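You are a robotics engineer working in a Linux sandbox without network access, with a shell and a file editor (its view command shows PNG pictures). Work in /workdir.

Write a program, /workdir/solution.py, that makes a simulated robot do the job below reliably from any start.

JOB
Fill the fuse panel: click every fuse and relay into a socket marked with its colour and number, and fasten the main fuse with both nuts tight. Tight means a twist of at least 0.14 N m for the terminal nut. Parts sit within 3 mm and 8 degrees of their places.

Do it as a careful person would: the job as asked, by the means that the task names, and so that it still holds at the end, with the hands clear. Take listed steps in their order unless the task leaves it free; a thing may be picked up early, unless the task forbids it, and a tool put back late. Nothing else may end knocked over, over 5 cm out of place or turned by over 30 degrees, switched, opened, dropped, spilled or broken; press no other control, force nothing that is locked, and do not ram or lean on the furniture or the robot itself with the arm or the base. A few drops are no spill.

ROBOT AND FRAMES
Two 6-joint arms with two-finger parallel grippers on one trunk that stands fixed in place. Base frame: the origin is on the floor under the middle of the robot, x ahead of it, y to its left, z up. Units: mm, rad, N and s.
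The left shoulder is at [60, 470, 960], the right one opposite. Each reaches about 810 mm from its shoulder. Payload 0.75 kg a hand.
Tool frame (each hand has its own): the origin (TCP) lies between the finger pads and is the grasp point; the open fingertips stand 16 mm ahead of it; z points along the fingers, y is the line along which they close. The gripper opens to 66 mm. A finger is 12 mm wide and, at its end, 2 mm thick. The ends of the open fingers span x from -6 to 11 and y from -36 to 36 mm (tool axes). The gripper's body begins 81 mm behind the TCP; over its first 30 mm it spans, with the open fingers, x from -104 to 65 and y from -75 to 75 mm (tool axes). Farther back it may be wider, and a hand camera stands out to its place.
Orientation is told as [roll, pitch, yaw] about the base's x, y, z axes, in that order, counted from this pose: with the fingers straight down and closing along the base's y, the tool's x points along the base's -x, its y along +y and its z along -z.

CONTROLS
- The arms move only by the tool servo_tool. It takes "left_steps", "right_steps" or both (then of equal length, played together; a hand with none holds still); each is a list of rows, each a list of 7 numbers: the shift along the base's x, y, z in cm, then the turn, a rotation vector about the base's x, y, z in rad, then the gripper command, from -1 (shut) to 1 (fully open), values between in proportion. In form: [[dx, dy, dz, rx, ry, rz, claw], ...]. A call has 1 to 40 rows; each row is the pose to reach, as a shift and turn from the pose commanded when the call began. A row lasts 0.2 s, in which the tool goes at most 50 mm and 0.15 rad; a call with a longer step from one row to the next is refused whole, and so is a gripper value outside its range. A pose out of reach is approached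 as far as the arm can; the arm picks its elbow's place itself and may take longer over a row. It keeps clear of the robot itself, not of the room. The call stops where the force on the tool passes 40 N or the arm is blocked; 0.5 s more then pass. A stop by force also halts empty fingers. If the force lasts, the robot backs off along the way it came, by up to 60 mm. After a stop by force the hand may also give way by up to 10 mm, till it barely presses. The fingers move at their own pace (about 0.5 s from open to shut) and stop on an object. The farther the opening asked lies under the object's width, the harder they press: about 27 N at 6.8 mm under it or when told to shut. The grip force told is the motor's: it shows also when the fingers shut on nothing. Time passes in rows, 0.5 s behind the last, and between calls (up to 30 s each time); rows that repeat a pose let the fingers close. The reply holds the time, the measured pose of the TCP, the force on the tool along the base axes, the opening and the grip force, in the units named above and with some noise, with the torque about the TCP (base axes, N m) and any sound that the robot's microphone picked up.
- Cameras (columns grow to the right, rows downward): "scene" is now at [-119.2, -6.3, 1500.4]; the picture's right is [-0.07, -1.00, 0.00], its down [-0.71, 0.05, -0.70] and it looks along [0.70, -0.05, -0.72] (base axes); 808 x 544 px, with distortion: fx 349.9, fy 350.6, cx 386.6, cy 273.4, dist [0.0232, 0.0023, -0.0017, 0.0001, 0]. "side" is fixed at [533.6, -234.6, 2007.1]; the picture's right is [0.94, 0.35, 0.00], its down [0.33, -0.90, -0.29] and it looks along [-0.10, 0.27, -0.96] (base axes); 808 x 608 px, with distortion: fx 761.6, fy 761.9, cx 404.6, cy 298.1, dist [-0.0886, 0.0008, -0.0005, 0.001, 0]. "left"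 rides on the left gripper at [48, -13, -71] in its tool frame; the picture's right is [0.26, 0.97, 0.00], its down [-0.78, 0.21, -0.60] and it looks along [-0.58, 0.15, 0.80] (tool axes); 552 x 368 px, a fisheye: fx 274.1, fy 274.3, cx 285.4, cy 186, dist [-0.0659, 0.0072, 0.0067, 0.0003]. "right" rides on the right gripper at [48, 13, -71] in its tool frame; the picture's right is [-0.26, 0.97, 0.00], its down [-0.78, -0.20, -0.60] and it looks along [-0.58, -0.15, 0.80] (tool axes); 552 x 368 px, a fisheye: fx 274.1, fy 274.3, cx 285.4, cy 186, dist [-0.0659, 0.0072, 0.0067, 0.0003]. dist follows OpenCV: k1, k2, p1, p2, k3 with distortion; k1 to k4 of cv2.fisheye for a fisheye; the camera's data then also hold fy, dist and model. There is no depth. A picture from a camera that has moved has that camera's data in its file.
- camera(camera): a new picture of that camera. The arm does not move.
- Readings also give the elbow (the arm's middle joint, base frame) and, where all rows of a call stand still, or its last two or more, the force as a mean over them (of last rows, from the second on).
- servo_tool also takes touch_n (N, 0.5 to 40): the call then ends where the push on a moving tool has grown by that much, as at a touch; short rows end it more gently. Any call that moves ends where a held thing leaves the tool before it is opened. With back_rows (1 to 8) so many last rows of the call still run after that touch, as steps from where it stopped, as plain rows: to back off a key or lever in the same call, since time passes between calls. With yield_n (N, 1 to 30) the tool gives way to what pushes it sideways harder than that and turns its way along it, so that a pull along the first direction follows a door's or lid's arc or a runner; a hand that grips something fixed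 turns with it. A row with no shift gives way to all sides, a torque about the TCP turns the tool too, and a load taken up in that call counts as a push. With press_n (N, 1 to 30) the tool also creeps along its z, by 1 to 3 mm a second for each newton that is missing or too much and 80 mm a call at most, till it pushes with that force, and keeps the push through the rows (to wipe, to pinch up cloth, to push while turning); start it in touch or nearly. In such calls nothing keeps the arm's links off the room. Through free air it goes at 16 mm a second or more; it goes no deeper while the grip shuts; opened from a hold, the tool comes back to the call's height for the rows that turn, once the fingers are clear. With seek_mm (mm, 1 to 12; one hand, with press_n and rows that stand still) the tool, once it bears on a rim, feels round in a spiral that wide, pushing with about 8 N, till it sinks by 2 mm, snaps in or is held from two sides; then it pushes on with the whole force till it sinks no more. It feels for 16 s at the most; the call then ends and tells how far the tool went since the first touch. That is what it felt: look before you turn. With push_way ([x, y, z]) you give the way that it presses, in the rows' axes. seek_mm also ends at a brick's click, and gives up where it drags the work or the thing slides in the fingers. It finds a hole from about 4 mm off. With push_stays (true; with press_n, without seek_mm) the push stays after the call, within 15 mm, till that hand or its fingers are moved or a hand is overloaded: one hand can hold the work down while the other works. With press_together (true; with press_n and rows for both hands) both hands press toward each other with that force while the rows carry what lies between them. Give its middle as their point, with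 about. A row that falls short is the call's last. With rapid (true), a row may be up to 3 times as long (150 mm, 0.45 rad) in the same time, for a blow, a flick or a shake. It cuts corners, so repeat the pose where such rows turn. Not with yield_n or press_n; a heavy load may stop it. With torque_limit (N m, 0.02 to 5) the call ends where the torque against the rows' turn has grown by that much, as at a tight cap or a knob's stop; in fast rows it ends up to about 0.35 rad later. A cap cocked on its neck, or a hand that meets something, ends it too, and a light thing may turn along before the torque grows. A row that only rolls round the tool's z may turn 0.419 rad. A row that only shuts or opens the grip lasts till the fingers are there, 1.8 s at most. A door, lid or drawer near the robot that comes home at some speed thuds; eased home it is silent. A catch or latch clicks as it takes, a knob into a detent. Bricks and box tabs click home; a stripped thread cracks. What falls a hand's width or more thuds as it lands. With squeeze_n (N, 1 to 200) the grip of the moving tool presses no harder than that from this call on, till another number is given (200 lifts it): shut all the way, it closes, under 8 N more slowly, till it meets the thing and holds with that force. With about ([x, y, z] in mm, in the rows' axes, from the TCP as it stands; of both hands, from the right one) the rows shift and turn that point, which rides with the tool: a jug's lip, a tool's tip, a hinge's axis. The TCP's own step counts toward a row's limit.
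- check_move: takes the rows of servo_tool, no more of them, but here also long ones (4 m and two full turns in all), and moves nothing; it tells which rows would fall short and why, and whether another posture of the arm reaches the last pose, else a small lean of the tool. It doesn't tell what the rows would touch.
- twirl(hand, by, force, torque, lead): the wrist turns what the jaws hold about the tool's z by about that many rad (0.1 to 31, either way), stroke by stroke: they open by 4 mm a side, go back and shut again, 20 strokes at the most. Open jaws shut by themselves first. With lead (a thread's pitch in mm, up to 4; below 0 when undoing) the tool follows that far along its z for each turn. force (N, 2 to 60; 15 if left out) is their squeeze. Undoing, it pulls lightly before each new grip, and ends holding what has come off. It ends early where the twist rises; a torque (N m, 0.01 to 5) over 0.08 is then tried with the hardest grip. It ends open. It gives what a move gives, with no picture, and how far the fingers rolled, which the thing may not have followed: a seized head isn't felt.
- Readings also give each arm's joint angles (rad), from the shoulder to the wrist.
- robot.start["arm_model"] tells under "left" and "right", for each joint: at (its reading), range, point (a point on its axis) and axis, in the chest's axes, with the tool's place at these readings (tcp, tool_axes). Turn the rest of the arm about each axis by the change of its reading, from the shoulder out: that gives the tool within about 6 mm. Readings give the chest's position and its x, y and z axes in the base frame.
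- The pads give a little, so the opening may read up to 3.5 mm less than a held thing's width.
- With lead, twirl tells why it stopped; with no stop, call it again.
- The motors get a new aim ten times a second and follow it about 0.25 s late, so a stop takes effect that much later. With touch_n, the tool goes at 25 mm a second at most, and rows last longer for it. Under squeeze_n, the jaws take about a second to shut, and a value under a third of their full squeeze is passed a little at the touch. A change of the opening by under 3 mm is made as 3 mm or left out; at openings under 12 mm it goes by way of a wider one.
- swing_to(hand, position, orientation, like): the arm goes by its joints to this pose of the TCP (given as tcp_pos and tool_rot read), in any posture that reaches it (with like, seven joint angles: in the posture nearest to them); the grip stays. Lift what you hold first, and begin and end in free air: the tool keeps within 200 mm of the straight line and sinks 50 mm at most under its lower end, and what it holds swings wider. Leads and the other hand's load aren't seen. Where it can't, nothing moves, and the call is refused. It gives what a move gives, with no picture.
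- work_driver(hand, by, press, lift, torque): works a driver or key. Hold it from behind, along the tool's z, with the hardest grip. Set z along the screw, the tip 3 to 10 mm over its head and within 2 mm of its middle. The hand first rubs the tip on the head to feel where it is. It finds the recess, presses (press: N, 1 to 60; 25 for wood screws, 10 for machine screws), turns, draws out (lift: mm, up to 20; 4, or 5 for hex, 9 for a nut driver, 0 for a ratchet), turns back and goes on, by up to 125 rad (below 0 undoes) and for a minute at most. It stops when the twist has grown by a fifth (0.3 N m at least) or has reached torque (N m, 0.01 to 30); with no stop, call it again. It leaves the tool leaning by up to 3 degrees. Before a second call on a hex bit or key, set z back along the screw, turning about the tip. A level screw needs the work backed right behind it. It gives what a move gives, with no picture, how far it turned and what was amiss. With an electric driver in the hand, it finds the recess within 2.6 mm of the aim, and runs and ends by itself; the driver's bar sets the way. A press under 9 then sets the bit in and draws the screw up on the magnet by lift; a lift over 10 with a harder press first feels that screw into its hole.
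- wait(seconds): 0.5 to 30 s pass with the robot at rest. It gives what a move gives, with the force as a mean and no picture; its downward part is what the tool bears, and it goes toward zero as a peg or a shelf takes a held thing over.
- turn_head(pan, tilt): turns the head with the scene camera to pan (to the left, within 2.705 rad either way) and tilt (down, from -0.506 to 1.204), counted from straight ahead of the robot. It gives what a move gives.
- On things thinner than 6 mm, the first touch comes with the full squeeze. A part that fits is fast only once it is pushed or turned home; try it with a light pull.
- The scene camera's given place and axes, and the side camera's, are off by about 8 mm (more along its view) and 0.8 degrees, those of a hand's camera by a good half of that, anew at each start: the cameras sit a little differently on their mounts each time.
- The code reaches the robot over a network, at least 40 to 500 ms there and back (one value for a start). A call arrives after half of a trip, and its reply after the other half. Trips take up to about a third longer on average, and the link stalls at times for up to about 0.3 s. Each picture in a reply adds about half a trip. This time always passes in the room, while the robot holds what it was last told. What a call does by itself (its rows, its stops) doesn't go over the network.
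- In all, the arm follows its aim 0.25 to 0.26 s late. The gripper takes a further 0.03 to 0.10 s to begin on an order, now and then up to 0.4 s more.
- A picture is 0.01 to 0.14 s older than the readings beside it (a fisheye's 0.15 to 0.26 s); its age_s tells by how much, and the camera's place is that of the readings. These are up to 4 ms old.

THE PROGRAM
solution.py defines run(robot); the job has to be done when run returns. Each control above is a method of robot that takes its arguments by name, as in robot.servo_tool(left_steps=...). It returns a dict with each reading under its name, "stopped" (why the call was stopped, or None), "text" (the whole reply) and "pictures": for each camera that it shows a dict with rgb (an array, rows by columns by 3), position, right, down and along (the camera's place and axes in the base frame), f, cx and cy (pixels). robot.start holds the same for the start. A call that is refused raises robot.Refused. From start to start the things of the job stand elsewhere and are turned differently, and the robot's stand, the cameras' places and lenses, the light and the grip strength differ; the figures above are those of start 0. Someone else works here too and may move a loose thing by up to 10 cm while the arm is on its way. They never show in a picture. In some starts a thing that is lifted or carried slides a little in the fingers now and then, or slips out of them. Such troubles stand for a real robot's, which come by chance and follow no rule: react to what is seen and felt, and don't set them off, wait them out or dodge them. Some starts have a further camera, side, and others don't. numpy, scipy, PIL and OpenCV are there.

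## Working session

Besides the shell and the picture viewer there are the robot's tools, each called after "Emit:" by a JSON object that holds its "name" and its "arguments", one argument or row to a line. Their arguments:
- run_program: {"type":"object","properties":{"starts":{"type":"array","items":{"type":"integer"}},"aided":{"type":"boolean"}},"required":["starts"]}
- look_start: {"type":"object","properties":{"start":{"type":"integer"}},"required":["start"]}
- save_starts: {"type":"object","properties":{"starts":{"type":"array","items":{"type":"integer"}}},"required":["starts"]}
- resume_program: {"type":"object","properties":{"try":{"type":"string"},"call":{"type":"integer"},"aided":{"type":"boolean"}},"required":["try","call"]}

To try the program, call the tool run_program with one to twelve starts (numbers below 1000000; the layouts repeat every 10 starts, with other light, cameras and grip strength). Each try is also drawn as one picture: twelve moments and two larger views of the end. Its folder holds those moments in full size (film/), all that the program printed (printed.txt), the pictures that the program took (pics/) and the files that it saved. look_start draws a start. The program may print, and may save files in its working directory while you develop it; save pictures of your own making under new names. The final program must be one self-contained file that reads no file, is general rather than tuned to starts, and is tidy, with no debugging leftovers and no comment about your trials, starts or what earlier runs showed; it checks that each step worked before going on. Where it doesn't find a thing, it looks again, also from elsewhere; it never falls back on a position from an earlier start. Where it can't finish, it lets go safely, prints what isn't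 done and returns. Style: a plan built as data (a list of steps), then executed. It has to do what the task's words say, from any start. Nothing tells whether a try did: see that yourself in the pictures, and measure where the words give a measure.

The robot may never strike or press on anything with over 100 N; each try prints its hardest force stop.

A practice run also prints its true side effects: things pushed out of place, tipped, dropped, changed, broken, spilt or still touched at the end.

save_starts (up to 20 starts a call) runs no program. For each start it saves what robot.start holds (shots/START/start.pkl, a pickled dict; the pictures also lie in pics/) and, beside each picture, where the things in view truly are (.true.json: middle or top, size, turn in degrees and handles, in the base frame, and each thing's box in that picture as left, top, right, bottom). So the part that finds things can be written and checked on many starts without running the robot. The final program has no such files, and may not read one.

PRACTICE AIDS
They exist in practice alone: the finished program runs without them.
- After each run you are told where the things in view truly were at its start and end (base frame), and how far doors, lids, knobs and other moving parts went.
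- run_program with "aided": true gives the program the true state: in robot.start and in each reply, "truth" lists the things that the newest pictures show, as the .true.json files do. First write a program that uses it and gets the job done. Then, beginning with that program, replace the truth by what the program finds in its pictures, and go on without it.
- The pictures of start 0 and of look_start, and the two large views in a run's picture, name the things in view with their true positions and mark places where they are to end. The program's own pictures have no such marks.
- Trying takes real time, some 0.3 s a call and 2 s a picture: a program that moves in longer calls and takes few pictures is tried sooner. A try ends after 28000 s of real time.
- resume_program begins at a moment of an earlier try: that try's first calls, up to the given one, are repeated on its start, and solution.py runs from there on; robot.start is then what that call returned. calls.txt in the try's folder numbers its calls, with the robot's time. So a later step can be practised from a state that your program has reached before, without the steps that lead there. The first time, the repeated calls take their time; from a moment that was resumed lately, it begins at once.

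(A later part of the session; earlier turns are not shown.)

```bash
cd /workdir && cat src/d_arm.py; cat t77.py; cat x_dev.py
```

```text
# ----------------------------------------------------------------------------------------------
# One arm: kinematics, self-calibration, and moves that make up for sag and friction.
# ----------------------------------------------------------------------------------------------

JOINTS = [0, 1, 3, 4, 5, 6]
MAX_REACH = 592.0
SETTLING_ROWS = 2                           # a picture is a little old: the arm has to be at rest before it is taken
SOFTNESS = np.array([0.006, 0.005, 0.004, 0.017, 0.017, 0.055])     # how the joints give, rad per N m


class Kinematics:
    """Waist, shoulder, elbow and a roll-pitch-roll wrist; all angles are zero with the arm straight up."""

    def __init__(self, model, chest):
        points, tip = np.array(model["point"])[JOINTS] + chest, np.array(model["tcp"]) + chest
        self.shoulder = points[1]
        self.links = norm(np.diff([points[1], points[2], points[4], tip], axis=0), axis=1)
        q = self.inverse(pose(nearest_rotation(np.array(model["tool_axes"]).T), tip))
        sign = np.sign((self.jacobian(q)[3:].T * np.array(model["axis"])[JOINTS]).sum(1))
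        zero = np.array(model["at"])[JOINTS] - sign * q
        self.limits = np.sort((np.array(model["range"])[JOINTS] - zero[:, None]) * sign[:, None], 1)

    def chain(self, q):
        R, p, axes, points = np.eye(3), self.shoulder, [], []
        for angle, axis, length in zip(q, (EZ, EY, EY, EZ, EY, EZ), (0, self.links[0], 0, self.links[1], 0, self.links[2])):
            axes.append(R @ axis)
            points.append(p)
            R = R @ rot(axis * angle)
            p = p + R[:, 2] * length
        return pose(R, p), np.array(axes), np.array(points)

    def forward(self, q):
        return self.chain(q)[0]

    def jacobian(self, q):
        T, axes, points = self.chain(q)
        return np.vstack([np.cross(axes, T[:3, 3] - points).T, axes.T])

    def levers(self, q):
        """How the fingertips move with each joint, m per rad."""
        T, axes, points = self.chain(q)
        return np.cross(axes, apply(T, FINGERTIP) - points).T / 1000

    def wrist(self, T):
        return T[..., :3, 3] - T[..., :3, 2] * self.links[2] - self.shoulder

    def inverse(self, T):
        """Joint angles for a pose, or for each of a stack of poses."""
        (x, y, z), (a, b) = np.moveaxis(self.wrist(T), -1, 0), self.links[:2]
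        waist = np.arctan2(y, x)
        elbow = np.arccos(np.clip((x * x + y * y + z * z - a * a - b * b) / (2 * a * b), -1, 1))
        lift = np.arctan2(np.hypot(x, y), z) - np.arctan2(b * np.sin(elbow), a + b * np.cos(elbow))
        forearm = Rotation.from_euler("ZY", np.stack([waist, lift + elbow], -1)).as_matrix()
        M = np.swapaxes(forearm, -1, -2) @ T[..., :3, :3]
        return np.stack([waist, lift, elbow, np.arctan2(M[..., 1, 2], M[..., 0, 2]),
                         np.arccos(np.clip(M[..., 2, 2], -1, 1)), np.arctan2(M[..., 2, 1], -M[..., 2, 0])], -1)

    def reach(self, q):
        a, b = self.links[:2]
        return np.sqrt(a * a + b * b + 2 * a * b * np.cos(np.maximum(q[..., 2], 0)))

    def weight(self, q):
        """Rough torque of the arm's own weight on each joint, N m."""
        T, axes, points = self.chain(q)
        masses = ((2, (points[1] + points[2]) / 2, 0.8), (3, (points[2] + points[4]) / 2, 0.75),
                  (6, apply(T, (-15, 0, -115)), 0.9))
        torque = np.zeros(6)
        for carried_by, middle, mass in masses:
            torque[:carried_by] += (axes * np.cross(middle - points, -9.81e-3 * mass * EZ)).sum(1)[:carried_by]
        return torque


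class Arm:
    def __init__(self, robot, side):
        self.robot, self.side = robot, side
        self.sign = 1 if side == "left" else -1
        self.clicked = False                # a click has been heard since this was last cleared
        start = robot.start
        self.kin = Kinematics(start["arm_model"][side], np.array(start["chest position"]))
        self.note(start)
        self.given_mount = inv(self.read) @ View(start["pictures"][side]).given
        self.command, self.claw = self.read, 1.0
        self.rest = pose(DOWN, (380, 500 * self.sign, 1020))
        self.base = np.eye(4)               # the panel in the robot's base frame, as this arm has it
        self.offsets = np.zeros(6)          # true joint angles less those that are read
        self.hand = np.eye(4)               # the true tool frame in that of the arm's model
        self.mount = self.given_mount       # the camera in the tool's frame
        self.local = np.eye(4)              # what the latest picture adds to the calibration, in the world
        self.sightings, self.finger_fit = [], None
        self.neutral = None                 # the panel's grey in this hand's camera
        self.load = None                    # the part in the hand
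        self.push = np.zeros(3)             # the force that the fingertips are to exert, in the base frame
        self.lags = []
        self.sag = np.array([0, 0.002, 0.004, 0.01, 0.01, 0.01])
        self.band = np.array([0.004, 0.013, 0.008, 0.003, 0.003, 0.005])
        self.bias = np.zeros(6)

    # -- readings

    def note(self, reply):
        self.reply = reply
        R = Rotation.from_euler("xyz", reply[self.side + "_tool_rot"]).as_matrix() @ DOWN
        self.read = pose(R, reply[self.side + "_tcp_pos"])
        self.opening = reply[self.side + "_opening"]
        self.clicked |= "snap" in str(reply.get("heard", ""))

    @property
    def q(self):
        return self.kin.inverse(self.read)

    @property
    def shoulder(self):
        return apply(inv(self.base), self.kin.shoulder)

    def tool_at(self, q):
        return self.local @ inv(self.base) @ self.kin.forward(q + self.offsets) @ self.hand

    @property
    def tool(self):
        return self.tool_at(self.q)

    def place(self, q, tool):
        """Takes in where a picture shows the tool to be at these joint angles."""
        self.local = np.eye(4)
        self.local = tool @ inv(self.tool_at(q))

    def joints_for(self, T):
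        return self.kin.inverse(self.base @ inv(self.local) @ T @ inv(self.hand)) - self.offsets

    def slack(self, T):
        """How far a pose lies inside the arm's reach and joint ranges, in mm or their like."""
        q = self.joints_for(T)
        stretch = np.maximum(self.kin.reach(q), norm(self.kin.wrist(self.base @ T), axis=-1) - 4)
        ranges = np.minimum(q - self.kin.limits[:, 0], self.kin.limits[:, 1] - q).min(-1) - 0.08
        return np.min([MAX_REACH - stretch, 150 * ranges, 150 * (q[..., 4] - 0.3), stretch - 230], 0)

    # -- pictures

    def look(self):
        view = View(self.robot.camera(camera=self.side)["pictures"][self.side])
        view.q, view.opening, view.neutral = self.q, self.opening, self.neutral
        self.locate(view)
        return view

    def locate(self, view):
        """Gives a picture its pose in the world and masks the fingers in it."""
        view.tool, view.mount = self.tool_at(view.q), self.mount
        view.T = inv(view.tool @ self.mount)
        view.hidden = view.bare.copy()
        for finger in apply(inv(self.mount), finger_points(view.opening, FINGER[:, 0])[:, :, :4]):
            for a, b in zip(finger, finger[1:]):
                view.hidden |= view.cover(np.r_[a, b])

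    def calibrate(self, base_guess):
        """Panel pose, joint offsets, hand and camera mount from all sightings of the panel and of the fingers."""
        prior = 1 / np.r_[40, 40, 30, 0.004, 0.004, 0.15, [0.035] * 6, [1.3] * 3, [0.004] * 3, [5.0] * 3, [0.008] * 3]
        self.local, one = np.eye(4), np.eye(6)
        for _ in range(6):
            now = np.r_[untwist(inv(base_guess) @ self.base), self.offsets, untwist(self.hand),
                        untwist(self.mount @ inv(self.given_mount))]
            blocks = []
            for q, camera, root in self.sightings:
                tool, J = self.tool_at(q), self.kin.jacobian(q + self.offsets)
                J = np.kron(np.eye(2), (self.base @ tool)[:3, :3].T) @ J
                blocks.append(root @ np.c_[-adjoint(inv(tool)), J, one, one, untwist(inv(tool) @ camera @ inv(self.mount))])
            if self.finger_fit:
                seen, root = self.finger_fit
                blocks.append(root @ np.c_[np.zeros((6, 18)), one, untwist(seen @ inv(self.mount))])
            rows = np.concatenate([block / (1 + block[:, -1] @ block[:, -1] / 12) ** 0.25 for block in blocks])
            step = np.linalg.lstsq(np.r_[rows[:, :-1], np.diag(prior)], np.r_[rows[:, -1], -prior * now], rcond=None)[0]
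            self.base, self.offsets = self.base @ twist(step[:6]), self.offsets + step[6:12]
            self.hand, self.mount = self.hand @ twist(step[12:18]), twist(step[18:]) @ self.mount

    # -- moves

    def play(self, commands, opening=None, **options):
        """Sends commanded poses (base frame) as rows; returns why the arm stopped, or None."""
        if opening is not None:
            self.claw = float(np.clip(2 * opening / FULL_OPENING - 1, -1, 1))
        for start in range(0, len(commands), 40):
            batch = commands[start:start + 40]
            rows = [[*(T[:3, 3] - self.command[:3, 3]) / 10, *rotvec(T[:3, :3] @ self.command[:3, :3].T), self.claw]
                    for T in batch]
            reply = self.robot.servo_tool(**{self.side + "_steps": [[float(v) for v in row] for row in rows]}, **options)
            self.command = batch[-1]
            self.note(reply)
            if reply["stopped"]:
                self.command = self.read
                return reply["stopped"]
        return None

    def anchor(self):
        """Makes the commanded pose a known one that holds the arm where it is."""
        self.push = np.zeros(3)
        command = self.kin.forward(self.q + self.lead(self.q, 0))
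        angles = Rotation.from_matrix(command[:3, :3] @ DOWN).as_euler("xyz")
        self.note(self.robot.swing_to(hand=self.side, position=command[:3, 3].tolist(), orientation=angles.tolist(),
                                      like=self.reply[self.side + "_joint angles"]))
        self.command = command

    def lead(self, q, way):
        """By how much the command has to lead each joint that moves that way."""
        return self.bias - self.sag * self.kin.weight(q) + self.band * way + SOFTNESS * (self.push @ self.kin.levers(q))

    def learn(self, way):
        """Refits sag and friction to the lag of those joints that have just moved a clear way."""
        q = self.q
        self.lags = self.lags[-60:] + [(self.kin.weight(q), way, self.kin.inverse(self.command) - q)]
        weight, ways, lag = (np.array(column) for column in zip(*self.lags))
        for j in range(6):
            use = ways[:, j] != 0
            A = np.c_[np.ones(use.sum()), -weight[use, j], ways[use, j]] / 0.003
            prior = np.diag([1 / 0.004, 1 / (0.003 if j < 3 else 0.02), 1 / 0.003])
            guess = prior @ (0, 0.002, (0.004, 0.013, 0.008, 0.003, 0.003, 0.005)[j])
            fit = np.linalg.lstsq(np.r_[A, prior], np.r_[lag[use, j] / 0.003, guess], rcond=None)[0]
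            self.bias[j], self.sag[j], self.band[j] = fit[0], fit[1], max(fit[2], 0.001)

    def follow(self, path, speed, opening=None):
        """Runs through joint angles (as read) at `speed` mm a row, leading each joint by its sag and friction."""
        path = np.array([self.q] + list(path))
        tools = [self.kin.forward(q) for q in path]
        cost = [max(norm(B[:3, 3] - A[:3, 3]) / speed, norm(rotvec(inv(A) @ B)) / min(0.13, speed / 200), 1e-6)
                for A, B in zip(tools, tools[1:])]
        along = np.r_[0, np.cumsum(cost)]
        marks = np.linspace(0, along[-1], int(np.ceil(along[-1])) + 1)[1:]
        if along[-1] > 1.5:
            marks = np.r_[marks[:-1], along[-1] - 0.3, along[-1]]
        lag = self.kin.inverse(self.command) - path[0]
        previous, run, commands = path[0], np.zeros(6), []
        for mark in marks:
            q = np.array([np.interp(mark, along, column) for column in path.T])
            run = np.where((q - previous) * run < 0, 0, run) + q - previous
            lag = lag + self.lead(q, 0) - self.lead(previous, 0)
            lag = lag + np.clip(self.lead(q, np.sign(run)) - lag, -6 * np.abs(q - previous), 6 * np.abs(q - previous))
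            commands.append(self.kin.forward(q + lag))
            previous = q
        stopped = self.play(self.spaced(commands) + commands[-1:] * SETTLING_ROWS, opening)
        if stopped:
            self.anchor()
            raise Trouble(f"the {self.side} arm was stopped: {stopped}")
        return np.sign(run) * (np.abs(run) > 0.03)

    def spaced(self, commands):
        """Adds rows where a step would be longer than allowed."""
        out, last = [], self.command
        for T in commands:
            count = int(np.ceil(max(norm(T[:3, 3] - last[:3, 3]) / 48, norm(rotvec(inv(last) @ T)) / 0.145, 1e-9)))
            out += [blend(last, T, (i + 1) / count) for i in range(count)]
            last = T
        return out

    def line(self, A, B):
        count = int(max(norm(B[:3, 3] - A[:3, 3]) / 12, norm(rotvec(inv(A) @ B)) / 0.08)) + 1
        return [self.joints_for(blend(A, B, (i + 1) / count)) for i in range(count)]

    def glide(self, T, speed, opening=None):
        """Moves the tool along a straight line to a world pose."""
        self.follow(self.line(self.tool, T), speed, opening)

    def arc(self, a, b):
        count = int(np.abs(b - a).max() / 0.03) + 1
        return [a + (b - a) * (i + 1) / count for i in range(count)]

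    def bear_down(self, T, force):
        """Aims at a pose, and as far beyond it as the joints give when the fingertips push straight down."""
        q, self.push = self.joints_for(T), -force * EZ
        start, end = self.kin.inverse(self.command), q + self.lead(q, -np.tanh(20 * self.kin.levers(q)[2]))
        shares = np.minimum(1, np.arange(1, force / 3 + 5) / (force / 3 + 2))
        if self.play(self.spaced([self.kin.forward(start + share * (end - start)) for share in shares])):
            self.anchor()

    def seek(self, force, width):
        """Feels for a hole and pushes into it, the command going askew just as the joints give."""
        levers = self.kin.levers(self.q)
        way = -unit(levers @ (SOFTNESS * levers[2]))
        self.play([self.command] * 3, press_n=float(-force * way[2]), push_way=way.tolist(), seek_mm=width)

    def grip(self, opening):
        if self.play([self.command] * 2, opening):
            self.anchor()


from ck import *
for run,s,n in ((31,47,1250),(31,53,1167),(30,40,941)):
    job=ck(run,s,n)
    for nut in [p for p in job.room.parts if p.kind=='nut' and p.home is not None]:
        arm,G,az,op=plan_strokes(job.room,job.arms,nut)
        down=shift(*nut.home[:2,3],NUT_SEAT); tools=np.array([down@pose(rz(a))@G for a in az])
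        print(s,arm.side,tdesc(G),op,np.degrees(az).round(0))
        for o in (op,26,19):
            P=apply_each(tools,finger_points(o,np.arange(16,-10,-1.),7).reshape(-1,3)); print('  ',o,job.room.gaps(P,nut).min(1).round(1))
        print('   slack',arm.slack(tools).round(0))
# ---- dev only: logging, checkpoints
import pickle, time as _time, traceback, io, os
np.set_printoptions(suppress=True,linewidth=220)
wrap=lambda a,period=2*np.pi:(a+period/2)%period-period/2
M6=np.array([1,1,1,1e3,1e3,1e3]); _G=globals()
class Rec:
    def __init__(s,robot,n=0): s.robot=robot; s.start=robot.start; s.n=n; s.log=[]; s.t=0; s.Refused=robot.Refused
    def __getattr__(s,name):
        f=getattr(s.robot,name)
        def call(**k):
            r=f(**k); s.n+=1; s.t=r.get('t',s.t)
            s.log.append(dict(n=s.n,name=name,args=k,r={a:b for a,b in r.items() if a not in('pictures','truth','text')}))
            if r.get('heard'): ev('HEARD',r['heard'])
            if r.get('stopped') and 'press_n' not in k: ev('STOP',r['stopped'])
            return r
        return call
class DEV: robot=None; f=None; V=[]; last=None; depth=0; done=[]; stats={}
def ev(*a):
    DEV.f.write(f'{DEV.robot.n} {DEV.robot.t:.0f} '+' '.join(str(x) for x in a)+'\n'); DEV.f.flush(); DEV.stats[a[0]]=DEV.stats.get(a[0],0)+1
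def r1(x,n=1): return ','.join(f'{v:.{n}f}' for v in np.ravel(x))
def r6(T): x=untwist(T); return r1(x[:3])+' '+r1(np.degrees(x[3:]))
def tdesc(T): return 'lean%.0f%s az%.0f'%(np.degrees(np.arccos(np.clip(-T[2,2],-1,1))),'h' if T[2,0]>0 else 'l',np.degrees(heading(-T[:3,2])))
class Pk(pickle.Pickler):
    def persistent_id(s,o):
        if isinstance(o,type) and (_G.get(o.__name__) is o or o is _Job) and o.__name__!='Rotation': return 'c:'+o.__name__
        if isinstance(o,Rec): return 'robot'
class Up(pickle.Unpickler):
    def persistent_load(s,p): return DEV.robot if p=='robot' else _G[p[2:]]
def checkpoint(job):
    views,job.views=job.views,[]
    for a in job.arms: a.reply={k:v for k,v in a.reply.items() if k not in('pictures','truth')}
    with open(f'c{DEV.robot.n}.pkl','wb') as f: Pk(f).dump((job,DEV.done,DEV.robot.n))
    job.views=views
def wrapm(cls,name,pre=None,post=None):
    f=getattr(cls,name) if cls else _G[name]
    def g(*a,**k):
        x=pre(*a,**k) if pre else None
        r=f(*a,**k)
        if post: post(r,x,*a,**k)
        return r
    if cls: setattr(cls,name,g)
    else: _G[name]=g
def _look(v,x,arm):
    v.n,v.h,v.fits=DEV.robot.n,arm.side,[]; DEV.V.append(v.__dict__ and {'n':v.n}); v.meta=DEV.V[-1]; v.meta.update(h=v.h,q=v.q,opening=v.opening,neutral=v.neutral,fits=v.fits,T=v.T,tool=v.tool,mount=arm.mount)
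wrapm(Arm,'look',post=_look)
def _pf(r,x,arm,v,*a,**k):
    if not hasattr(v,'pf') or r.good>1.08*v.pf[0]+6: v.pf=(r.good,r.seen,untwist(r.X))
wrapm(None,'fit_panel',post=_pf)
def _look2(v,x,job,arm): v.meta.update(T=v.T,tool=v.tool,pf=v.pf,placed=v.placed,parts=[(p.kind,p.colour,p.T) for p in job.room.parts if p.T is not None]); DEV.view=v
wrapm(Eyes,'look',post=_look2)
def _fit(r,x,kind,T,views,*a,**k):
    DEV.last=r
    if len(views)==1 and hasattr(views[0],'fits'): views[0].fits.append((kind,r[0],r[1].good,r[1].seen))
wrapm(None,'fit_part',post=_fit)
def pfs(v): return 'panel %d/%d %s'%(v.pf[0],v.pf[1],r1(v.pf[2][:3])) if v.pf[1]>30 else ''
wrapm(Eyes,'track',pre=lambda j,p,*a:p.T,post=lambda r,T,j,p,vs,*a:(len(vs)==1 or not r) and ev('track' if r else 'TRACKFAIL',p.name,f'{DEV.last[1].good}/{DEV.last[1].seen}',r1((DEV.last[0]-T)[:3,3]),r1(np.degrees(rotvec(DEV.last[0]@inv(T)))),pfs(vs[-1]) if vs else 'noviews'))
wrapm(None,'fit_held',post=lambda r,x,*a:setattr(DEV,'held',r[1]))
wrapm(Hands,'gauge',pre=lambda j,p,*a:p.H,post=lambda v,H,j,p,*a:ev('gauge',p.name,'%d/%d'%(DEV.held.good,DEV.held.seen),'d%.1f'%DEV.held.X[2,3],'n%d'%len(v.fits),r6(shift(-FINGERTIP)@p.H@inv(H)@shift(FINGERTIP)),'op',p.arm.opening,pfs(v)))
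wrapm(Hands,'pick',pre=lambda j,p,l:ev('pick',p.name,l.arm.side,l.width,r1(p.middle,0),tdesc(l.source@l.G),'sl%.0f'%l.arm.slack(l.source@l.G),'->',r1(l.target[:3,3],0),tdesc(l.target@l.G),'last' if l.last else ''))
wrapm(Hands,'put_down',pre=lambda j,p,T,*a:ev('put',p.name,r1(T[:3,3],0),tdesc(T@inv(p.H))))
wrapm(Hands,'hover',post=lambda r,x,j,p,T,*h:r or ev('HOVERFAIL',p.name,'sl%.0f'%p.arm.slack(T@inv(p.H))))
wrapm(Hands,'set_aside',pre=lambda j,p:ev('ASIDE',p.name))
wrapm(Job,'lift_off',pre=lambda j,p,*a:ev('LIFTOFF',p.name))
wrapm(Hands,'release',pre=lambda j,p:ev('release',p.name,r6(p.arm.tool@p.H)))
wrapm(Hands,'drag',pre=lambda j,p,d:ev('DRAG',p.name,r1(p.middle,0)),post=lambda r,x,j,p,d:ev('dragged',r1(p.middle,0)))
wrapm(None,'plan_drag',post=lambda r,x,room,a,p,o:ev('dragplan',round(r[0],1),*(() if r[1] is None else (tdesc(r[1]),r1(r[2],0),o,'sl%.0f'%a.slack(r[1])))))
wrapm(None,'plan_strokes',post=lambda r,x,*a:ev('strokes',r[0].side,tdesc(r[1]),len(r[2]),r[3]))
wrapm(Hands,'back_off',pre=lambda j:ev('BACKOFF','op',j.busy.opening))
wrapm(Eyes,'find',pre=lambda j,p,n,**k:ev('FIND',p.name,r1(n,0)),post=lambda r,x,j,p,n,**k:ev('found',r1(p.middle,0),r1(p.T[2,:3],2),p.level))
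wrapm(Eyes,'follow_panel',pre=lambda j,M:ev('rebase',r6(M)))
wrapm(Eyes,'recheck_panel',pre=lambda j,a:ev('RECHECK'))
wrapm(None,'measure',post=lambda r,x,*a:DEV.m.append(r[0]))
wrapm(None,'detect',pre=lambda *a,**k:setattr(DEV,'m',[]),post=lambda r,x,p,*a,**k:ev('detect' if r else 'undetected',p.name,r1(sorted(DEV.m)[::-1][:3],2),*((r1(p.middle,0),r1(p.T[2,:3],2)) if r else ())))
wrapm(Eyes,'take_stock',post=lambda r,x,j,*a:ev('stock',len(j.views),[r1(h.T[:2,3],0)+'@%.0f'%np.degrees(heading(h.T[:3,0])) for h in j.room.holders],[p.name for p in j.room.parts if p.T is None]))
wrapm(Job,'press',pre=lambda j,p,g,*a,**k:r6(shift(-g[:3,3])@p.arm.tool@p.H@pose(g[:3,:3].T)),post=lambda r,x,j,p,g,*a,**k:ev('press',p.name,tdesc(p.arm.tool),x,'=>',r6(shift(-g[:3,3])@p.arm.tool@p.H@pose(g[:3,:3].T)),'CLICK' if p.arm.clicked else '','' if len(a)>1 and a[1] else 'plain','F',r1(DEV.robot.log[-2]['r'][p.arm.side+'_contact_force'],0),(DEV.robot.log[-2]['r']['stopped'] or '').split(': ',1)[-1].replace('it sank and bears again, or is held from two sides; the commanded pose is now the measured one','sank')[:70]))
wrapm(Arm,'grip',post=lambda r,x,a,o:o==0 and a.load is None and not(DEV.view.fits and DEV.view.fits[-1][0]=='nut' and DEV.view.fits[-1][1][2,3]>3) and ev('grip','op',a.opening,'F',a.reply[a.side+'_grip_force'],r1(apply(a.tool,FINGERTIP))))
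def _sw(r,x,w,end):
    a=w.arm
    if end==0: DEV.back=miss(a,w.tools()[0]); return
    f=[f for f in DEV.view.fits if f[0]=='nut']
    ev('stroke','z%.1f'%w.nut.home[2,3],'%d/%d'%f[-1][2:] if f else '-','tw%.2f'%r,'op',a.opening,'start',r1(x),'end',r1(miss(a,w.tools()[-1])),'lead',r1(w.leads,0),'p%d/%d'%DEV.view.pf[:2])
wrapm(Wrench,'swing',pre=lambda w,e:miss(w.arm,w.tools()[0]),post=_sw)
wrapm(Job,'offer',post=lambda r,x,j,p,g,h:None)
def _tr(s,*a): Exception.__init__(s,*a); ev('TROUBLE',*a)
Trouble.__init__=_tr
_attempt,_run,_Job=attempt,run,Job
def attempt(job,step):
    if step[0] in DEV.done: return None
    if STOP_AT and STOP_AT in step[0] or DEV.robot.t>T_MAX: raise SystemExit
    def act(*a):
        try: step[1](*a)
        except Trouble: raise
        except Exception: ev('CRASH',traceback.format_exc()[-900:]); raise
    checkpoint(job); ev('STEP',step[0]); r=_attempt(job,(step[0],act,*step[2:]))
    if r is None: DEV.done.append(step[0])
    else: ev('FAILED',step[0],r)
    return r
RESUME={}; STOP_AT=None; T_MAX=7000
def run(robot):
    DEV.robot=Rec(robot); DEV.f=open('ev.txt','w'); t=_time.time(); global Job
    key=RESUME.get('path')
    if key:
        job,DEV.done,DEV.robot.n=Up(open(key,'rb')).load(); Job=lambda r:job
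        for p in job.room.parts: p.__dict__={**Part(0,0).__dict__,**p.__dict__}
        for a in job.arms: a.push=np.zeros(3)
    try: _run(DEV.robot)
    except SystemExit: pass
    except Exception: ev('CRASH',traceback.format_exc()); print(traceback.format_exc()[-700:])
    finally:
        pickle.dump(dict(V=DEV.V,log=DEV.robot.log),open('log.pkl','wb'))
        import resource; print(resource.getrusage(0).ru_maxrss//1024,'MB',len(DEV.done),'steps',round(DEV.robot.t),'s',round(_time.time()-t),'real',{k:v for k,v in DEV.stats.items() if k.isupper() and k not in('STEP','HEARD') or k in('press','rebase')})
```

```bash
cd /workdir && cat src/k_job.py src/b_model.py
```

```text
# ----------------------------------------------------------------------------------------------
# The job: looking.
# ----------------------------------------------------------------------------------------------

class Eyes:
    """Keeps the picture of the bench up to date."""

    def __init__(self, robot):
        self.robot = robot
        self.arms = [Arm(robot, "left"), Arm(robot, "right")]
        self.room = Room()
        self.panel_guess = None             # the panel's pose as the scene camera has it
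        self.busy = None                    # the arm that is over the bench
        self.views = []                     # the pictures of the latest search

    def withdraw(self, arm):
        travel(arm, self.room, inv(arm.base) @ arm.rest, None if arm.load else FULL_OPENING)

    def use(self, arm):
        """Sends the other arm back to its resting place."""
        if self.busy not in (None, arm):
            self.withdraw(self.busy)
        self.busy = arm

    def spot_panel(self):
        for pan, tilt in ((None, None), (0.15, 0.85), (-0.3, 0.85), (0.5, 0.85)):
            if pan is not None:
                self.robot.turn_head(pan=pan, tilt=tilt)
            score, T = find_panel(View(self.robot.camera(camera="scene")["pictures"]["scene"]))
            if score > 0.45:
                return T
        raise Trouble("the panel is not to be seen")

    def find_panel(self):
        for arm in self.arms:
            arm.anchor()
            arm.learn(arm.follow(arm.arc(arm.q, arm.joints_for(arm.rest)), 38, FULL_OPENING))
        self.panel_guess = self.spot_panel()
        for arm in self.arms:
            arm.base = self.panel_guess

    def follow_panel(self, M):
        """Moves the world with the panel, whose pose has become M; what stands beside the panel stays behind."""
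        B = pose(rz(heading(M[:3, 0])), M[:3, 3] * (1, 1, 0))
        self.panel_guess = self.panel_guess @ B
        for arm in self.arms:
            arm.base = arm.base @ B
        for view in self.views:
            view.T = view.T @ B
        self.room.area, *self.room.holders = (solid.at(inv(B)) for solid in [self.room.area, *self.room.holders])
        for part in self.room.parts:
            if part.T is not None and self.room.height(part.middle) < -1:
                part.T = inv(B) @ part.T

    def recheck_panel(self, arm):
        """Looks at the panel from above; if it is not where it was, finds it again from afar."""
        for afar in (False, True):
            if afar:
                self.withdraw(arm)
                self.follow_panel(inv(self.panel_guess) @ self.spot_panel())
            travel(arm, self.room, vantage(arm, self.room, (0, 0, 0), 170)[0])
            if self.look(arm).placed:
                return
        raise Trouble("the panel is not to be made out")

    def approach(self, arm, T, opening):
        """Goes to a pose over the panel; returns a picture from there that shows where the panel is."""
        self.use(arm)
        for _ in range(2):
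            travel(arm, self.room, T, opening)
            if (view := self.look(arm)).placed:
                return view
            self.recheck_panel(arm)
        raise Trouble("the panel is not to be made out from close by")

    def calibrate(self, side):
        """Looks at the panel in postures as unlike each other as can be, till the arm knows where its hand is."""
        arm = self.arms[side == "right"]
        self.use(arm)
        views = []
        while len(arm.sightings) < 9 and len(views) < 16:
            count = len(arm.sightings)
            target = np.array([25 * np.cos(2.4 * len(views)), 20 * arm.sign + 45 * np.sin(2.4 * len(views)), 0])
            T, cost = vantages(arm, self.room, target, 160 if count < 4 else 135)
            q = arm.joints_for(T) * (6, 4, 3, 1.5, 1.5, 0.5)
            if views:
                known = np.array([view.q for view in views]) * (6, 4, 3, 1.5, 1.5, 0.5)
                cost = 0.35 * cost - norm(q[:, None] - known, axis=2).min(1)
            travel(arm, self.room, T[cost.argmin()], (FULL_OPENING, 16.0)[len(views) % 2])
            views.append(arm.look())
            near, turn = (14, 0.04) if count == 0 else (5, 0.025) if count < 4 else (2, 0.01)
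            fit = fit_panel(arm, views[-1], [near] * 3 + [turn] * 3, wide=True)
            if fit.support > 0.5 and fit.good > 80:
                record_sighting(arm, views[-1], fit)
                arm.calibrate(self.panel_guess)
        if len(arm.sightings) < 6:
            raise Trouble(f"the {side} camera does not make out the panel")
        fit_fingers(arm, views)
        arm.calibrate(self.panel_guess)
        for view in views:
            arm.locate(view)
        arm.neutral = panel_grey(views)
        for view in views:
            view.neutral = arm.neutral
        self.views += views

    def read_labels(self):
        """Reads what belongs in each socket; that is also the list of the parts to look for."""
        self.room.labels, self.views = read_labels(self.views), []
        self.room.parts = [Part(kind, colour) for (kind, _, _), colour in zip(SOCKETS, self.room.labels)]
        self.room.parts += [Part("main", "black"), Part("nut", "brass"), Part("nut", "brass")]

    def look(self, arm):
        """Takes a picture and sets it, and the hand's pose, right by the panel if that shows."""
        view = arm.look()
        if arm.load:
            arm.load.T = view.tool @ arm.load.H
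        solids = self.room.solids()[2:]
        fit = fit_panel(arm, view, [1.5] * 3 + [0.006] * 3, solids)
        if fit.seen > 35 and fit.support < 0.92:
            wide = fit_panel(arm, view, [6] * 3 + [0.03] * 3, solids, wide=True)
            fit = wide if wide.good > 1.08 * fit.good + 6 else fit
        view.placed = fit.good > 30 and fit.support > (0.55 if fit.good > 60 else 0.85)
        view.misplaced = fit.seen > 150 and fit.support < 0.35
        if view.placed:
            tool = twist(untwist(view.tool @ inv(fit.X)))
            arm.place(view.q, tool)
            moved_by = norm((inv(arm.local) @ tool - tool)[:2, 3]) + 60 * abs(heading(arm.local[:3, 0]))
            if self.room.unseen and fit.good > 60 and len(arm.sightings) < 30:
                record_sighting(arm, view, fit)
                arm.calibrate(self.panel_guess)
            elif fit.good > 60 and moved_by > (3.5 if fit.good > 150 else 6.5):
                self.follow_panel(inv(arm.local))
            arm.place(view.q, tool)
            arm.locate(view)
        return view

    def scan(self, arm, P, times=2, distance=190.0):
        """Takes pictures till each of these points of the bench has shown in `times` of them, or cannot."""
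        eyes, counts = [], np.zeros(len(P))
        while (counts < times).any():
            wanting = P[counts < times]
            nearest = wanting[np.argmin(arm.sign * wanting[:, 1] + 0.3 * np.abs(wanting[:, 0]))]
            T, _ = vantage(arm, self.room, wanting[norm(wanting - nearest, axis=1) < 130].mean(0), distance, eyes)
            gained = np.zeros(len(P), bool)
            if T is not None:
                self.use(arm)
                travel(arm, self.room, T, FULL_OPENING)
                self.views.append(self.look(arm))
                eyes.append(self.views[-1].eye)
                gained = shows(self.views[-1], P, self.room.supports()[1:])
            counts += gained
            counts[~gained & (norm(P - nearest, axis=1) < 45)] += 1

    def survey(self, middle=(0, 0), radius=np.inf, distance=190.0):
        """Looks over the bench round a place, each arm on its side."""
        P = apply(self.room.area.T, ground(np.arange(-160, 161, 20), np.arange(-400, 401, 20), 0)).reshape(-1, 3)
        P[:, 2] = self.room.height(P) + 9
        P = P[norm(P[:, :2] - middle[:2], axis=1) < radius]
        self.views, split = [], 0 if radius > 200 else -1000 * np.sign(middle[1] + 40)
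        for arm in sorted(self.arms, key=lambda arm: arm is not self.busy):
            self.scan(arm, P[arm.sign * (P[:, 1] - split) > 0], 2, distance)

    def find_parts(self):
        for distance in (190, 150):
            self.survey(distance=distance)
            self.take_stock([part for part in self.room.parts if part.T is None], LIKELY)
            if len(self.room.holders) == 2 and all(part.T is not None for part in self.room.parts):
                break
        self.room.unseen = 0.0

    def check_holders(self):
        """Finds the holders or sets their places right; what stands on a holder goes with it."""
        room = self.room
        for sign in (1, -1):
            old = next((holder for holder in room.holders if holder.T[1, 3] * sign > 0), None)
            new, fit = fit_holder(old, self.views, [room.panel]) if old else (None, None)
            if old is None or (fit.seen > 150 and fit.support < 0.28):
                new = find_holder(self.views, sign, room)
            elif fit.good < 100:
                new = None
            if new and old:
                M = min((new.T @ pose(rz(turn)) @ inv(old.T) for turn in (0, np.pi)), key=lambda M: -M[0, 0])
                for part in self.loose():
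                    if part.T is not None and old.distance(part.middle * (1, 1, 0) + BENCH * EZ) < 1:
                        part.T = M @ part.T
            if new:
                room.holders = [holder for holder in room.holders if holder is not old] + [new]

    def loose(self):
        return [part for part in self.room.parts if part.home is None and part.H is None]

    def take_stock(self, wanted, least):
        """Brings the places of things up to date. A wanted part must show; another is kept unless it shows elsewhere."""
        self.check_holders()
        unsure = {}
        for part in sorted(self.loose(), key=lambda part: list(SOLIDS).index(part.kind)):
            views = [] if part.T is None else self.views_of(part)
            if part.T is None or ((views or part in wanted) and not self.track(part, views)):
                unsure[part], part.T = part.T, None
        for part in unsure:
            detect(part, self.views, self.room, SURE, thorough=False)
        for part, T in unsure.items():
            if part.T is None and part in wanted:
                detect(part, self.views, self.room, least)
        for part, T in unsure.items():
            if part.T is None and part not in wanted and T is not None:
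                part.T = T if self.room.vacant((T @ SOLIDS[part.kind][0].T)[:3, 3], part) else None
        for part in self.loose():
            if part.T is not None:
                part.T = shift(0, 0, max(0, BENCH - apply(part.T, part.points(99))[:, 2].min())) @ part.T

    def views_of(self, part):
        """The three nearest pictures in which most of the part shows."""
        P, solids = apply(part.T, part.points(6)), self.room.solids(part)
        clear = [view for view in self.views if shows(view, P[P[:, 2] > part.middle[2]], solids).mean() > 0.7]
        return sorted(clear, key=lambda view: norm(view.eye - part.middle))[:3]

    def track(self, part, views, scale=1.0, least=0.55):
        """Refines the pose of a part that rests; False if the pictures do not bear it out."""
        doubt = np.multiply(LEVEL_DOUBT, (scale, scale, 1.3, 1, 1, scale))
        if not part.level:
            doubt[2:5] = 2 * scale, 0.05 * scale, 0.05 * scale
        T, fit = fit_part(part.kind, part.T, views, self.room.solids(part), shift(part.middle), doubt)
        if fit.good > least * (fit.seen + 5):
            part.T = T
        return part.T is T

    def find(self, part, near, closely=True):
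        """Looks for a part that may not be where it was thought to be, farther and farther round that place."""
        rounds = (45, 130, 0.82), (130, 170, 0.82), (np.inf, 190, 0.82), (np.inf, 150, LIKELY)
        for radius, distance, least in rounds[not closely:]:
            self.survey(near, radius, distance)
            self.take_stock([part], least)
            if part.T is not None:
                return
        raise Trouble(f"the {part.name} is not to be found")


# ----------------------------------------------------------------------------------------------
# Dimensions of the panel, the parts and the gripper.
# ----------------------------------------------------------------------------------------------

BENCH = -30.0
HOLDER_TOP = -11.0
# The two wooden holders: size of the top, and middles of the slots in it.
HOLDERS = (((210.0, 112.0), [(x, y) for x in (35.8, -20.2, -76.2) for y in (40, 0, -40) if (x, y) != (35.8, -40)]),
           ((210.0, 134.0), []))

# Size of each body. A part's own frame has its origin under the middle of the body, as it is fitted.
BODY = {"blade": (29.0, 9.0, 21.5), "cartridge": (15.0, 12.0, 28.0), "relay": (26.0, 22.0, 24.0),
        "main": (17.0, 25.0, 14.0), "nut": (18.0, 18.0, 14.0)}
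PINS = {"blade": 12.5, "cartridge": 0.0, "relay": 12.0, "main": 0.0, "nut": 0.0}
SUNK = {"cartridge": 14.0, "relay": 12.0}        # how deep they stand in the tray
POCKET = {"blade": 7.0, "cartridge": 11.0, "relay": 3.0}

# Kind, socket middle and label middle.
SOCKETS = ([("blade", (-47.6, 105.25 - 29 * i), (-72.0, 105.3 - 29 * i)) for i in range(8)]
           + [("cartridge", (7.25, 107.7 - 29 * i), (-11.2, 107.7 - 29 * i)) for i in range(5)]
           + [("relay", (59.15, 84.7 - 54 * i), (36.17, 84.65 - 54 * i)) for i in range(4)])
LABELS = [(*label, 15.1, 24.1) for _, _, label in SOCKETS] + [(-14.7, -73.0, 9.1, 44.1)]
STUDS = np.array([(5.1, -48.1), (5.1, -98.1)])
STUD_TOP, COLLAR_TOP = 20.0, 5.0
MAIN_HOME = pose(rz(np.pi / 2), (*STUDS.mean(0), 3.0))
NUT_START, NUT_SEAT = 12.8, 7.0             # height of a nut where its thread takes, and where it is down
TIGHT = 0.16                                # N m

# Sections of a finger along the tool's z: z, x from, x to, y from, y to (y outward from the tip's face).
FINGER = np.array([(16, -2.5, 7.5, 0.0, 1.7), (-20, -15.7, 15.0, 3.7, 17.3), (-40, -23.0, 20.0, 5.8, 25.0),
                   (-47, -26.0, 29.0, 6.0, 27.0), (-60, -29.0, 31.0, 6.0, 28.0), (-81, -21.0, 23.0, 6.0, 28.0)])
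FINGERTIP = np.array([2.5, 0.0, 16.0])
FULL_OPENING = 66.0


def lines(spec):
    """Turns (from, to, outward, count) into an array of (point, tangent, outward) along edges."""
    out = []
    for a, b, outward, count in spec:
        a, b = np.array(a, float), np.array(b, float)
        out += [[a + (b - a) * (i + 0.5) / count, unit(b - a), outward] for i in range(count)]
    return np.array(out, float).reshape(-1, 3, 3)


def moved(T, edges):
    return np.stack([apply(T, edges[:, 0]), edges[:, 1] @ T[:3, :3].T, edges[:, 2] @ T[:3, :3].T], 1)


def rectangle(x, y, length, width, sign=1):
    spec = []
    for s in (-1, 1):
        u, v = x + s * length / 2, y + s * width / 2
        spec.append(((u, y - 0.4 * width, 0), (u, y + 0.4 * width, 0), (s * sign, 0, 0), max(2, round(width / 4))))
        spec.append(((x - 0.4 * length, v, 0), (x + 0.4 * length, v, 0), (0, s * sign, 0), max(2, round(length / 4))))
    return lines(spec)


def circle(x, y, z, radius, count):
    """Edge points of a level circle; a negative radius makes it a hole."""
    a = np.arange(count) * 2 * np.pi / count
    out = np.c_[np.cos(a), np.sin(a), 0 * a]
    return np.stack([(x, y, z) + radius * out, np.cross(EZ, out), out], 1)


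LABEL_EDGES = np.concatenate([rectangle(*label) for label in LABELS])
SOCKET_EDGES = [rectangle(*middle, BODY[kind][0] + 0.55, BODY[kind][1] + 0.55, -1) for kind, middle, _ in SOCKETS]


def finger_edges(opening):
    """The straight edges of both fingers that outline them for the hand's camera."""
    spec = []
    for s in (-1, 1):
        y = s * (opening / 2 + 0.05)
        near, far = np.array([7.43, y, 16.0]), np.array([-2.41, y, 16.0])
        outer = near + s * 1.6 * EY
        back, front = np.array([-0.366, s * 0.104, -1]), np.array([0.205, s * 0.433, -1])
        spec += [(far + 2 * back, far + 50 * back, (0, -s, 0), 14),
                 (outer + 2 * front, outer + 30 * front, (0, s, 0.3), 12),
                 (near - 2 * EX, far + 1.5 * EX, (0, -s, 0), 6)]
    return lines(spec)


def tip_corners(opening):
    return finger_points(opening, FINGER[:1, 0]).reshape(-1, 3)


def finger_points(opening, heights, across=2):
    """Points on the outline of the fingers: array of (finger, height, point, xyz)."""
    x0, x1, y0, y1 = (np.interp(-heights, -FINGER[:, 0], FINGER[:, k])[:, None] for k in range(1, 5))
    t = np.linspace(0, 1, across)
    u, v = np.r_[t, t, 0, 1], np.r_[0 * t, 0 * t + 1, 0.5, 0.5]
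    x, y = x0 + (x1 - x0) * u, opening / 2 + y0 + (y1 - y0) * v
    return np.array([np.stack([x, s * y, heights[:, None] + 0 * x], -1) for s in (-1, 1)])
```

```bash
cd /workdir && cat e.sh; ./e.sh 31 53 285 420 'detect|stock' 200 | head -120
```

```text
#!/bin/bash
# e.sh run start from to [grep -v pattern]
awk -v a=$3 -v b=$4 '$1>=a && $1<=b' /workdir/runs/$(printf %03d $1)_start$2/ev.txt | grep -Ev "${5:-^zzz}" | sed 's/ cartridge/ cart/; s/stopped in row [0-9]* ([a-z]* hand)//' | cut -c1-${6:-190}
287 715 gauge blue blade 54/60 d1.4 n1 0.2,0.0,0.4 0.0,0.1,-0.1 op 28.0 panel 217/241 -0.6,0.4,-0.1
290 729 press blue blade lean59l az92 0.2,-0.7,11.4 -0.1,-0.3,-0.0 => 0.2,-0.5,5.0 -4.8,-2.3,0.5   F -5,2,2 sank
291 733 HEARD snap
292 734 press blue blade lean55l az90 0.2,-0.5,5.0 -4.8,-2.3,0.5 => -0.0,-1.2,0.4 -0.6,0.1,0.2 CLICK plain F -9,4,32 
292 734 release blue blade -47.6,46.1,-6.6 -0.1,-1.0,-179.8
294 737 STEP click a blade into socket 2
294 737 FIND yellow blade 126,71,-25
308 759 track green blade 53/64 0.9,0.1,-1.0 0.0,-0.1,-1.2 panel 44/54 -0.1,-0.9,0.6
308 759 track red cart 40/56 0.2,-0.4,0.3 -0.0,-0.0,1.5 panel 380/427 -0.0,0.0,-0.0
308 759 found 127,71,-25 -0.00,1.00,0.00 True
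308 759 DRAG yellow blade 127,71,-25
308 759 dragplan 11.2 lean42l az147 35,197,0 12 sl0
308 759 dragplan 11.6 lean42l az162 35,197,0 66.0 sl3
310 772 track yellow blade 41/59 -0.3,-0.1,0.0 0.0,-0.1,-0.3 panel 38/42 -1.1,0.9,0.6
314 780 TRACKFAIL yellow blade 0/0 0.0,0.0,0.0 0.0,0.0,0.0 
316 783 FIND yellow blade 131,93,-25
328 802 track red cart 25/36 -0.3,0.3,0.0 -0.0,-0.0,1.3 panel 329/381 0.2,-0.1,-0.2
328 802 found 137,86,-25 0.00,1.00,0.00 True
328 802 dragged 137,86,-25
328 802 DRAG yellow blade 137,86,-25
328 802 dragplan 8.5 lean47l az136 7,190,0 12 sl2
328 802 dragplan 9.2 lean48l az128 7,190,0 66.0 sl4
330 820 track yellow blade 52/78 1.2,-0.4,0.2 0.0,-0.0,-0.1 
334 827 TRACKFAIL yellow blade 12/37 -0.9,0.2,0.7 -0.0,-0.0,0.6 
336 831 FIND yellow blade 136,98,-25
349 858 track green blade 69/84 -0.5,-1.0,-0.7 0.0,-0.0,0.0 panel 158/192 0.4,-0.4,-0.1
349 858 found 138,86,-25 0.00,1.00,0.00 True
349 858 dragged 138,86,-25
349 858 DRAG yellow blade 138,86,-25
349 858 dragplan 11.8 lean48l az139 7,190,0 12 sl0
349 858 dragplan 11.5 lean49l az131 7,190,0 66.0 sl1
351 872 track yellow blade 61/82 0.0,-0.4,-0.3 0.1,-0.0,0.7 panel 33/34 -1.1,0.2,0.4
355 879 TRACKFAIL yellow blade 2/9 -3.5,0.5,-0.5 -0.0,-0.0,2.5 panel 26/33 -0.2,-0.1,1.8
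357 882 FIND yellow blade 138,103,-25
372 913 found 141,86,-24 0.00,1.00,0.00 True
372 913 dragged 141,86,-24
372 913 DRAG yellow blade 141,86,-24
372 913 dragplan 9.7 lean47l az144 7,190,0 12 sl1
372 913 dragplan 59.9 lean52l az134 -9,3,0 66.0 sl0
374 926 track yellow blade 57/82 1.9,-0.1,-1.1 0.1,0.2,0.5 
378 933 TRACKFAIL yellow blade 4/10 -1.4,-1.7,-0.2 -0.0,0.0,3.0 
380 936 FIND yellow blade 140,97,-25
391 961 track black main 59/72 -0.7,-1.0,-0.9 0.1,-0.1,0.3 panel 83/99 0.4,-1.0,0.7
391 961 found 141,87,-25 0.00,1.00,0.00 True
391 961 dragged 141,87,-25
391 961 DRAG yellow blade 141,87,-25
391 961 dragplan 15.8 lean48l az138 7,190,0 12 sl0
391 961 dragplan 61.1 lean54l az140 -5,9,0 66.0 sl0
393 973 track yellow blade 57/71 2.0,-3.4,-0.2 0.3,0.1,0.4 
397 980 track yellow blade 18/37 0.9,-3.0,-0.6 -0.0,-0.0,-2.8 
399 982 TRACKFAIL yellow blade 9/22 -1.3,-4.7,1.5 0.0,-0.0,0.1 
401 985 FIND yellow blade 142,108,-26
411 1000 TRACKFAIL yellow blade 68/241 -11.2,-0.1,-0.1 -0.0,-0.1,1.3 panel 251/261 0.0,0.1,0.4
411 1000 track green blade 69/78 0.8,0.1,-0.8 0.0,-0.1,-0.4 panel 39/50 0.0,0.1,0.6
411 1000 found 142,88,-24 -0.00,1.00,0.00 True
411 1000 dragged 142,88,-24
411 1000 DRAG yellow blade 142,88,-24
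411 1000 dragplan 10.2 lean43l az145 7,190,0 12 sl1
411 1000 dragplan 60.0 lean54l az139 -8,6,0 66.0 sl1
411 1000 TROUBLE the fingers cannot get at the yellow blade
411 1000 BACKOFF op 65.8
413 1014 FAILED click a blade into socket 2 the fingers cannot get at the yellow blade
413 1014 STEP click a blade into socket 1
413 1014 pick green blade left 34 -41,291,-25 lean0h az-30 sl71 -> -38,243,-6 lean0h az-27 
415 1019 track green blade 83/86 0.7,-0.2,0.9 0.3,-0.1,0.6 panel 62/83 0.1,0.2,0.3
417 1022 track green blade 79/84 0.1,0.0,0.7 0.3,-0.2,0.1 panel 34/40 0.1,0.3,-0.4
419 1027 grip op 32.8 F 27.8 -31.7,297.7,-25.6
```

```bash
cd /workdir && ls runs/030_start43 | head -3; grep -n -A25 "DRAG" runs/030_start43/ev.txt | grep -v 'detect\|stock' | cut -c1-200 | head -70; cat ov.py | head -60
```

```text
c0.pkl
c1030.pkl
c114.pkl
172:367 816 DRAG yellow blade 127,71,-25
173-367 816 dragplan 11.4 lean43l az141 35,197,0 12 sl1
174-367 816 dragplan 11.9 lean42l az156 35,197,0 66.0 sl0
175-369 833 track yellow blade 56/84 0.1,-0.1,0.1 0.1,0.1,-0.3 panel 36/37 -1.5,0.5,0.5
176-373 840 track yellow blade 17/22 1.0,0.3,-0.7 0.1,0.1,-0.1 panel 38/38 -0.1,0.2,-0.0
177-375 842 track yellow blade 30/39 0.6,-0.3,-0.9 0.1,-0.1,-0.4 panel 31/31 0.0,-0.5,0.6
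178-377 844 track yellow blade 36/53 -0.2,-0.1,-0.2 -0.0,-0.0,-1.1 
179-379 847 FIND yellow blade 136,113,-27
180-389 862 track green blade 53/61 -0.7,0.5,-1.0 -0.0,-0.0,-0.6 panel 55/67 0.2,0.2,0.2
182-389 862 found 131,115,-25 0.00,1.00,-0.01 True
183-389 862 dragged 131,115,-25
184:389 862 DRAG yellow blade 131,115,-25
185-389 862 dragplan 5.6 lean43l az145 6,170,0 12 sl10
186-389 862 dragplan 5.8 lean43l az149 6,170,0 66.0 sl8
187-391 883 track yellow blade 59/83 1.1,0.4,0.5 0.0,0.1,-0.3 
188-395 889 track yellow blade 36/69 -2.4,0.4,2.1 0.0,-0.3,-2.3 
189-397 892 track yellow blade 34/65 -1.6,0.2,0.9 -0.2,0.0,1.9 
190-399 894 track yellow blade 23/52 4.7,-2.3,-1.8 0.1,0.1,-3.5 
191-401 896 track yellow blade 20/47 2.2,-1.3,-1.7 0.2,0.1,1.7 
192-403 898 track yellow blade 26/49 0.2,-0.9,-0.4 0.2,0.1,1.5 
193-405 900 track yellow blade 28/50 -0.5,-0.3,0.4 0.2,0.1,0.3 
194-407 902 track yellow blade 30/51 -0.9,-0.5,0.3 -0.1,-0.2,1.1 
195-409 904 track yellow blade 27/52 -0.7,-0.3,-0.4 0.1,-0.1,0.6 
196-411 906 track yellow blade 30/52 -0.7,-0.3,0.0 0.1,0.0,1.2 
197-413 908 track yellow blade 31/54 -0.7,-0.8,0.2 -0.1,-0.0,1.6 
198-415 910 track yellow blade 41/64 -1.4,0.2,0.2 0.1,-0.0,1.4 
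199-417 912 track yellow blade 49/70 -1.3,-0.4,0.5 0.1,0.2,-1.9 
200-419 915 FIND yellow blade 137,278,-25
202-431 932 found 135,280,-24 0.01,1.00,-0.02 True
203-431 932 dragged 135,280,-24
204-431 932 pick yellow blade left 29 135,280,-24 lean35h az126 sl21 -> -51,229,-6 lean36h az-105 
205-434 945 track yellow blade 65/80 0.5,-0.4,-1.1 -0.0,-0.0,-0.2 
206-436 947 track yellow blade 61/80 -0.0,-0.1,0.1 -0.0,0.0,-0.2 
207-439 952 grip op 27.7 F 32.5 132.4,282.2,-24.6
208-441 954 gauge yellow blade 55/68 d-2.9 n1 2.1,-0.1,-1.1 -0.0,0.1,-0.2 op 27.7 
209-441 954 put yellow blade -51,229,-6 lean36h az-105
from dev import *
import os,re
def getlog(run,s): return pickle.load(open(f'/workdir/runs/{run:03d}_start{s}/log.pkl','rb'))
def getview(run,s,m):
    d=f'/workdir/runs/{run:03d}_start{s}/pics/'
    calls=[int(l.split()[0]) for l in open(d+'../calls.txt') if 'camera' in l]; pics=sorted((f[:-4] for f in glob.glob(d+'*.png') if not os.path.basename(f).startswith('000_') and re.match(r'\d+_(left|right|scene|side)\.png',os.path.basename(f))),key=lambda f:int(os.path.basename(f).split('_')[0]))
    v=View(loadpic(pics[calls.index(m['n'])-len(calls)])); v.bare=v.hidden.copy(); v.q,v.opening,v.neutral,v.T,v.tool,v.h,v.n=m['q'],m['opening'],m['neutral'],m['T'],m['tool'],m['h'],m['n']; v.mount=m['mount']; v.meta=m
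    for finger in apply(inv(v.mount), finger_points(v.opening, FINGER[:, 0])[:, :, :4]):
        for a, b in zip(finger, finger[1:]): v.hidden |= v.cover(np.r_[a, b])
    return v
def views(run,s,ns):
    L=getlog(run,s); M={m['n']:m for m in L['V']}; return [getview(run,s,M[n]) for n in ns]
def overlay(v,k=2,panel=True):
    im=cv2.resize(v.rgb,None,fx=k,fy=k,interpolation=cv2.INTER_CUBIC)
    if panel:
        P=np.concatenate([LABEL_EDGES]+SOCKET_EDGES)[:,0]; P=P[apply(v.T,P)[:,2]>5]; draw(v,P,im,k,(0,255,255),1)
    for kind,T,g,n in v.meta['fits'][-1:]:
        e=part_edges(kind,apply(inv(T),v.eye)); draw(v,apply(T,e[:,0]),im,k,(255,0,255),1)
    cv2.putText(im,str(v.n),(5,20),0,.7,(255,255,255),2)
    return im
def crop(v,half=26,px=420,fit=-1,T=None,kind=None):
    if T is None: kind,T,g,n=v.meta['fits'][fit]
    c=apply(T,(0,0,5)); im,pr=zoom(v,c,half,px,up=-v.T[1,:3]); e=part_edges(kind,apply(inv(T),v.eye))
    dots(im,pr(apply(T,e[:,0])),r=1); cv2.putText(im,str(v.n),(5,20),0,.7,(255,255,255),2); return im
if __name__=='__main__':
    run,s=int(sys.argv[2]),int(sys.argv[3]); V=views(run,s,[int(x) for x in sys.argv[4:]])
    if sys.argv[1]=='full': save('o',grid([overlay(v,1.5 if len(V)>1 else 2.5) for v in V],min(2,len(V))))
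    else: save('o',grid([crop(v) for v in V],min(4,len(V))))
def survey_views(run,s):
    ev=[l.split() for l in open(f'/workdir/runs/{run:03d}_start{s}/ev.txt')]
    a=[int(e[0]) for e in ev if e[2:]==['STEP','find','the','parts']][0]; b=[int(e[0]) for e in ev if e[2]=='stock'][0]
    L=getlog(run,s); return [getview(run,s,m) for m in L['V'] if a<m['n']<=b]
```

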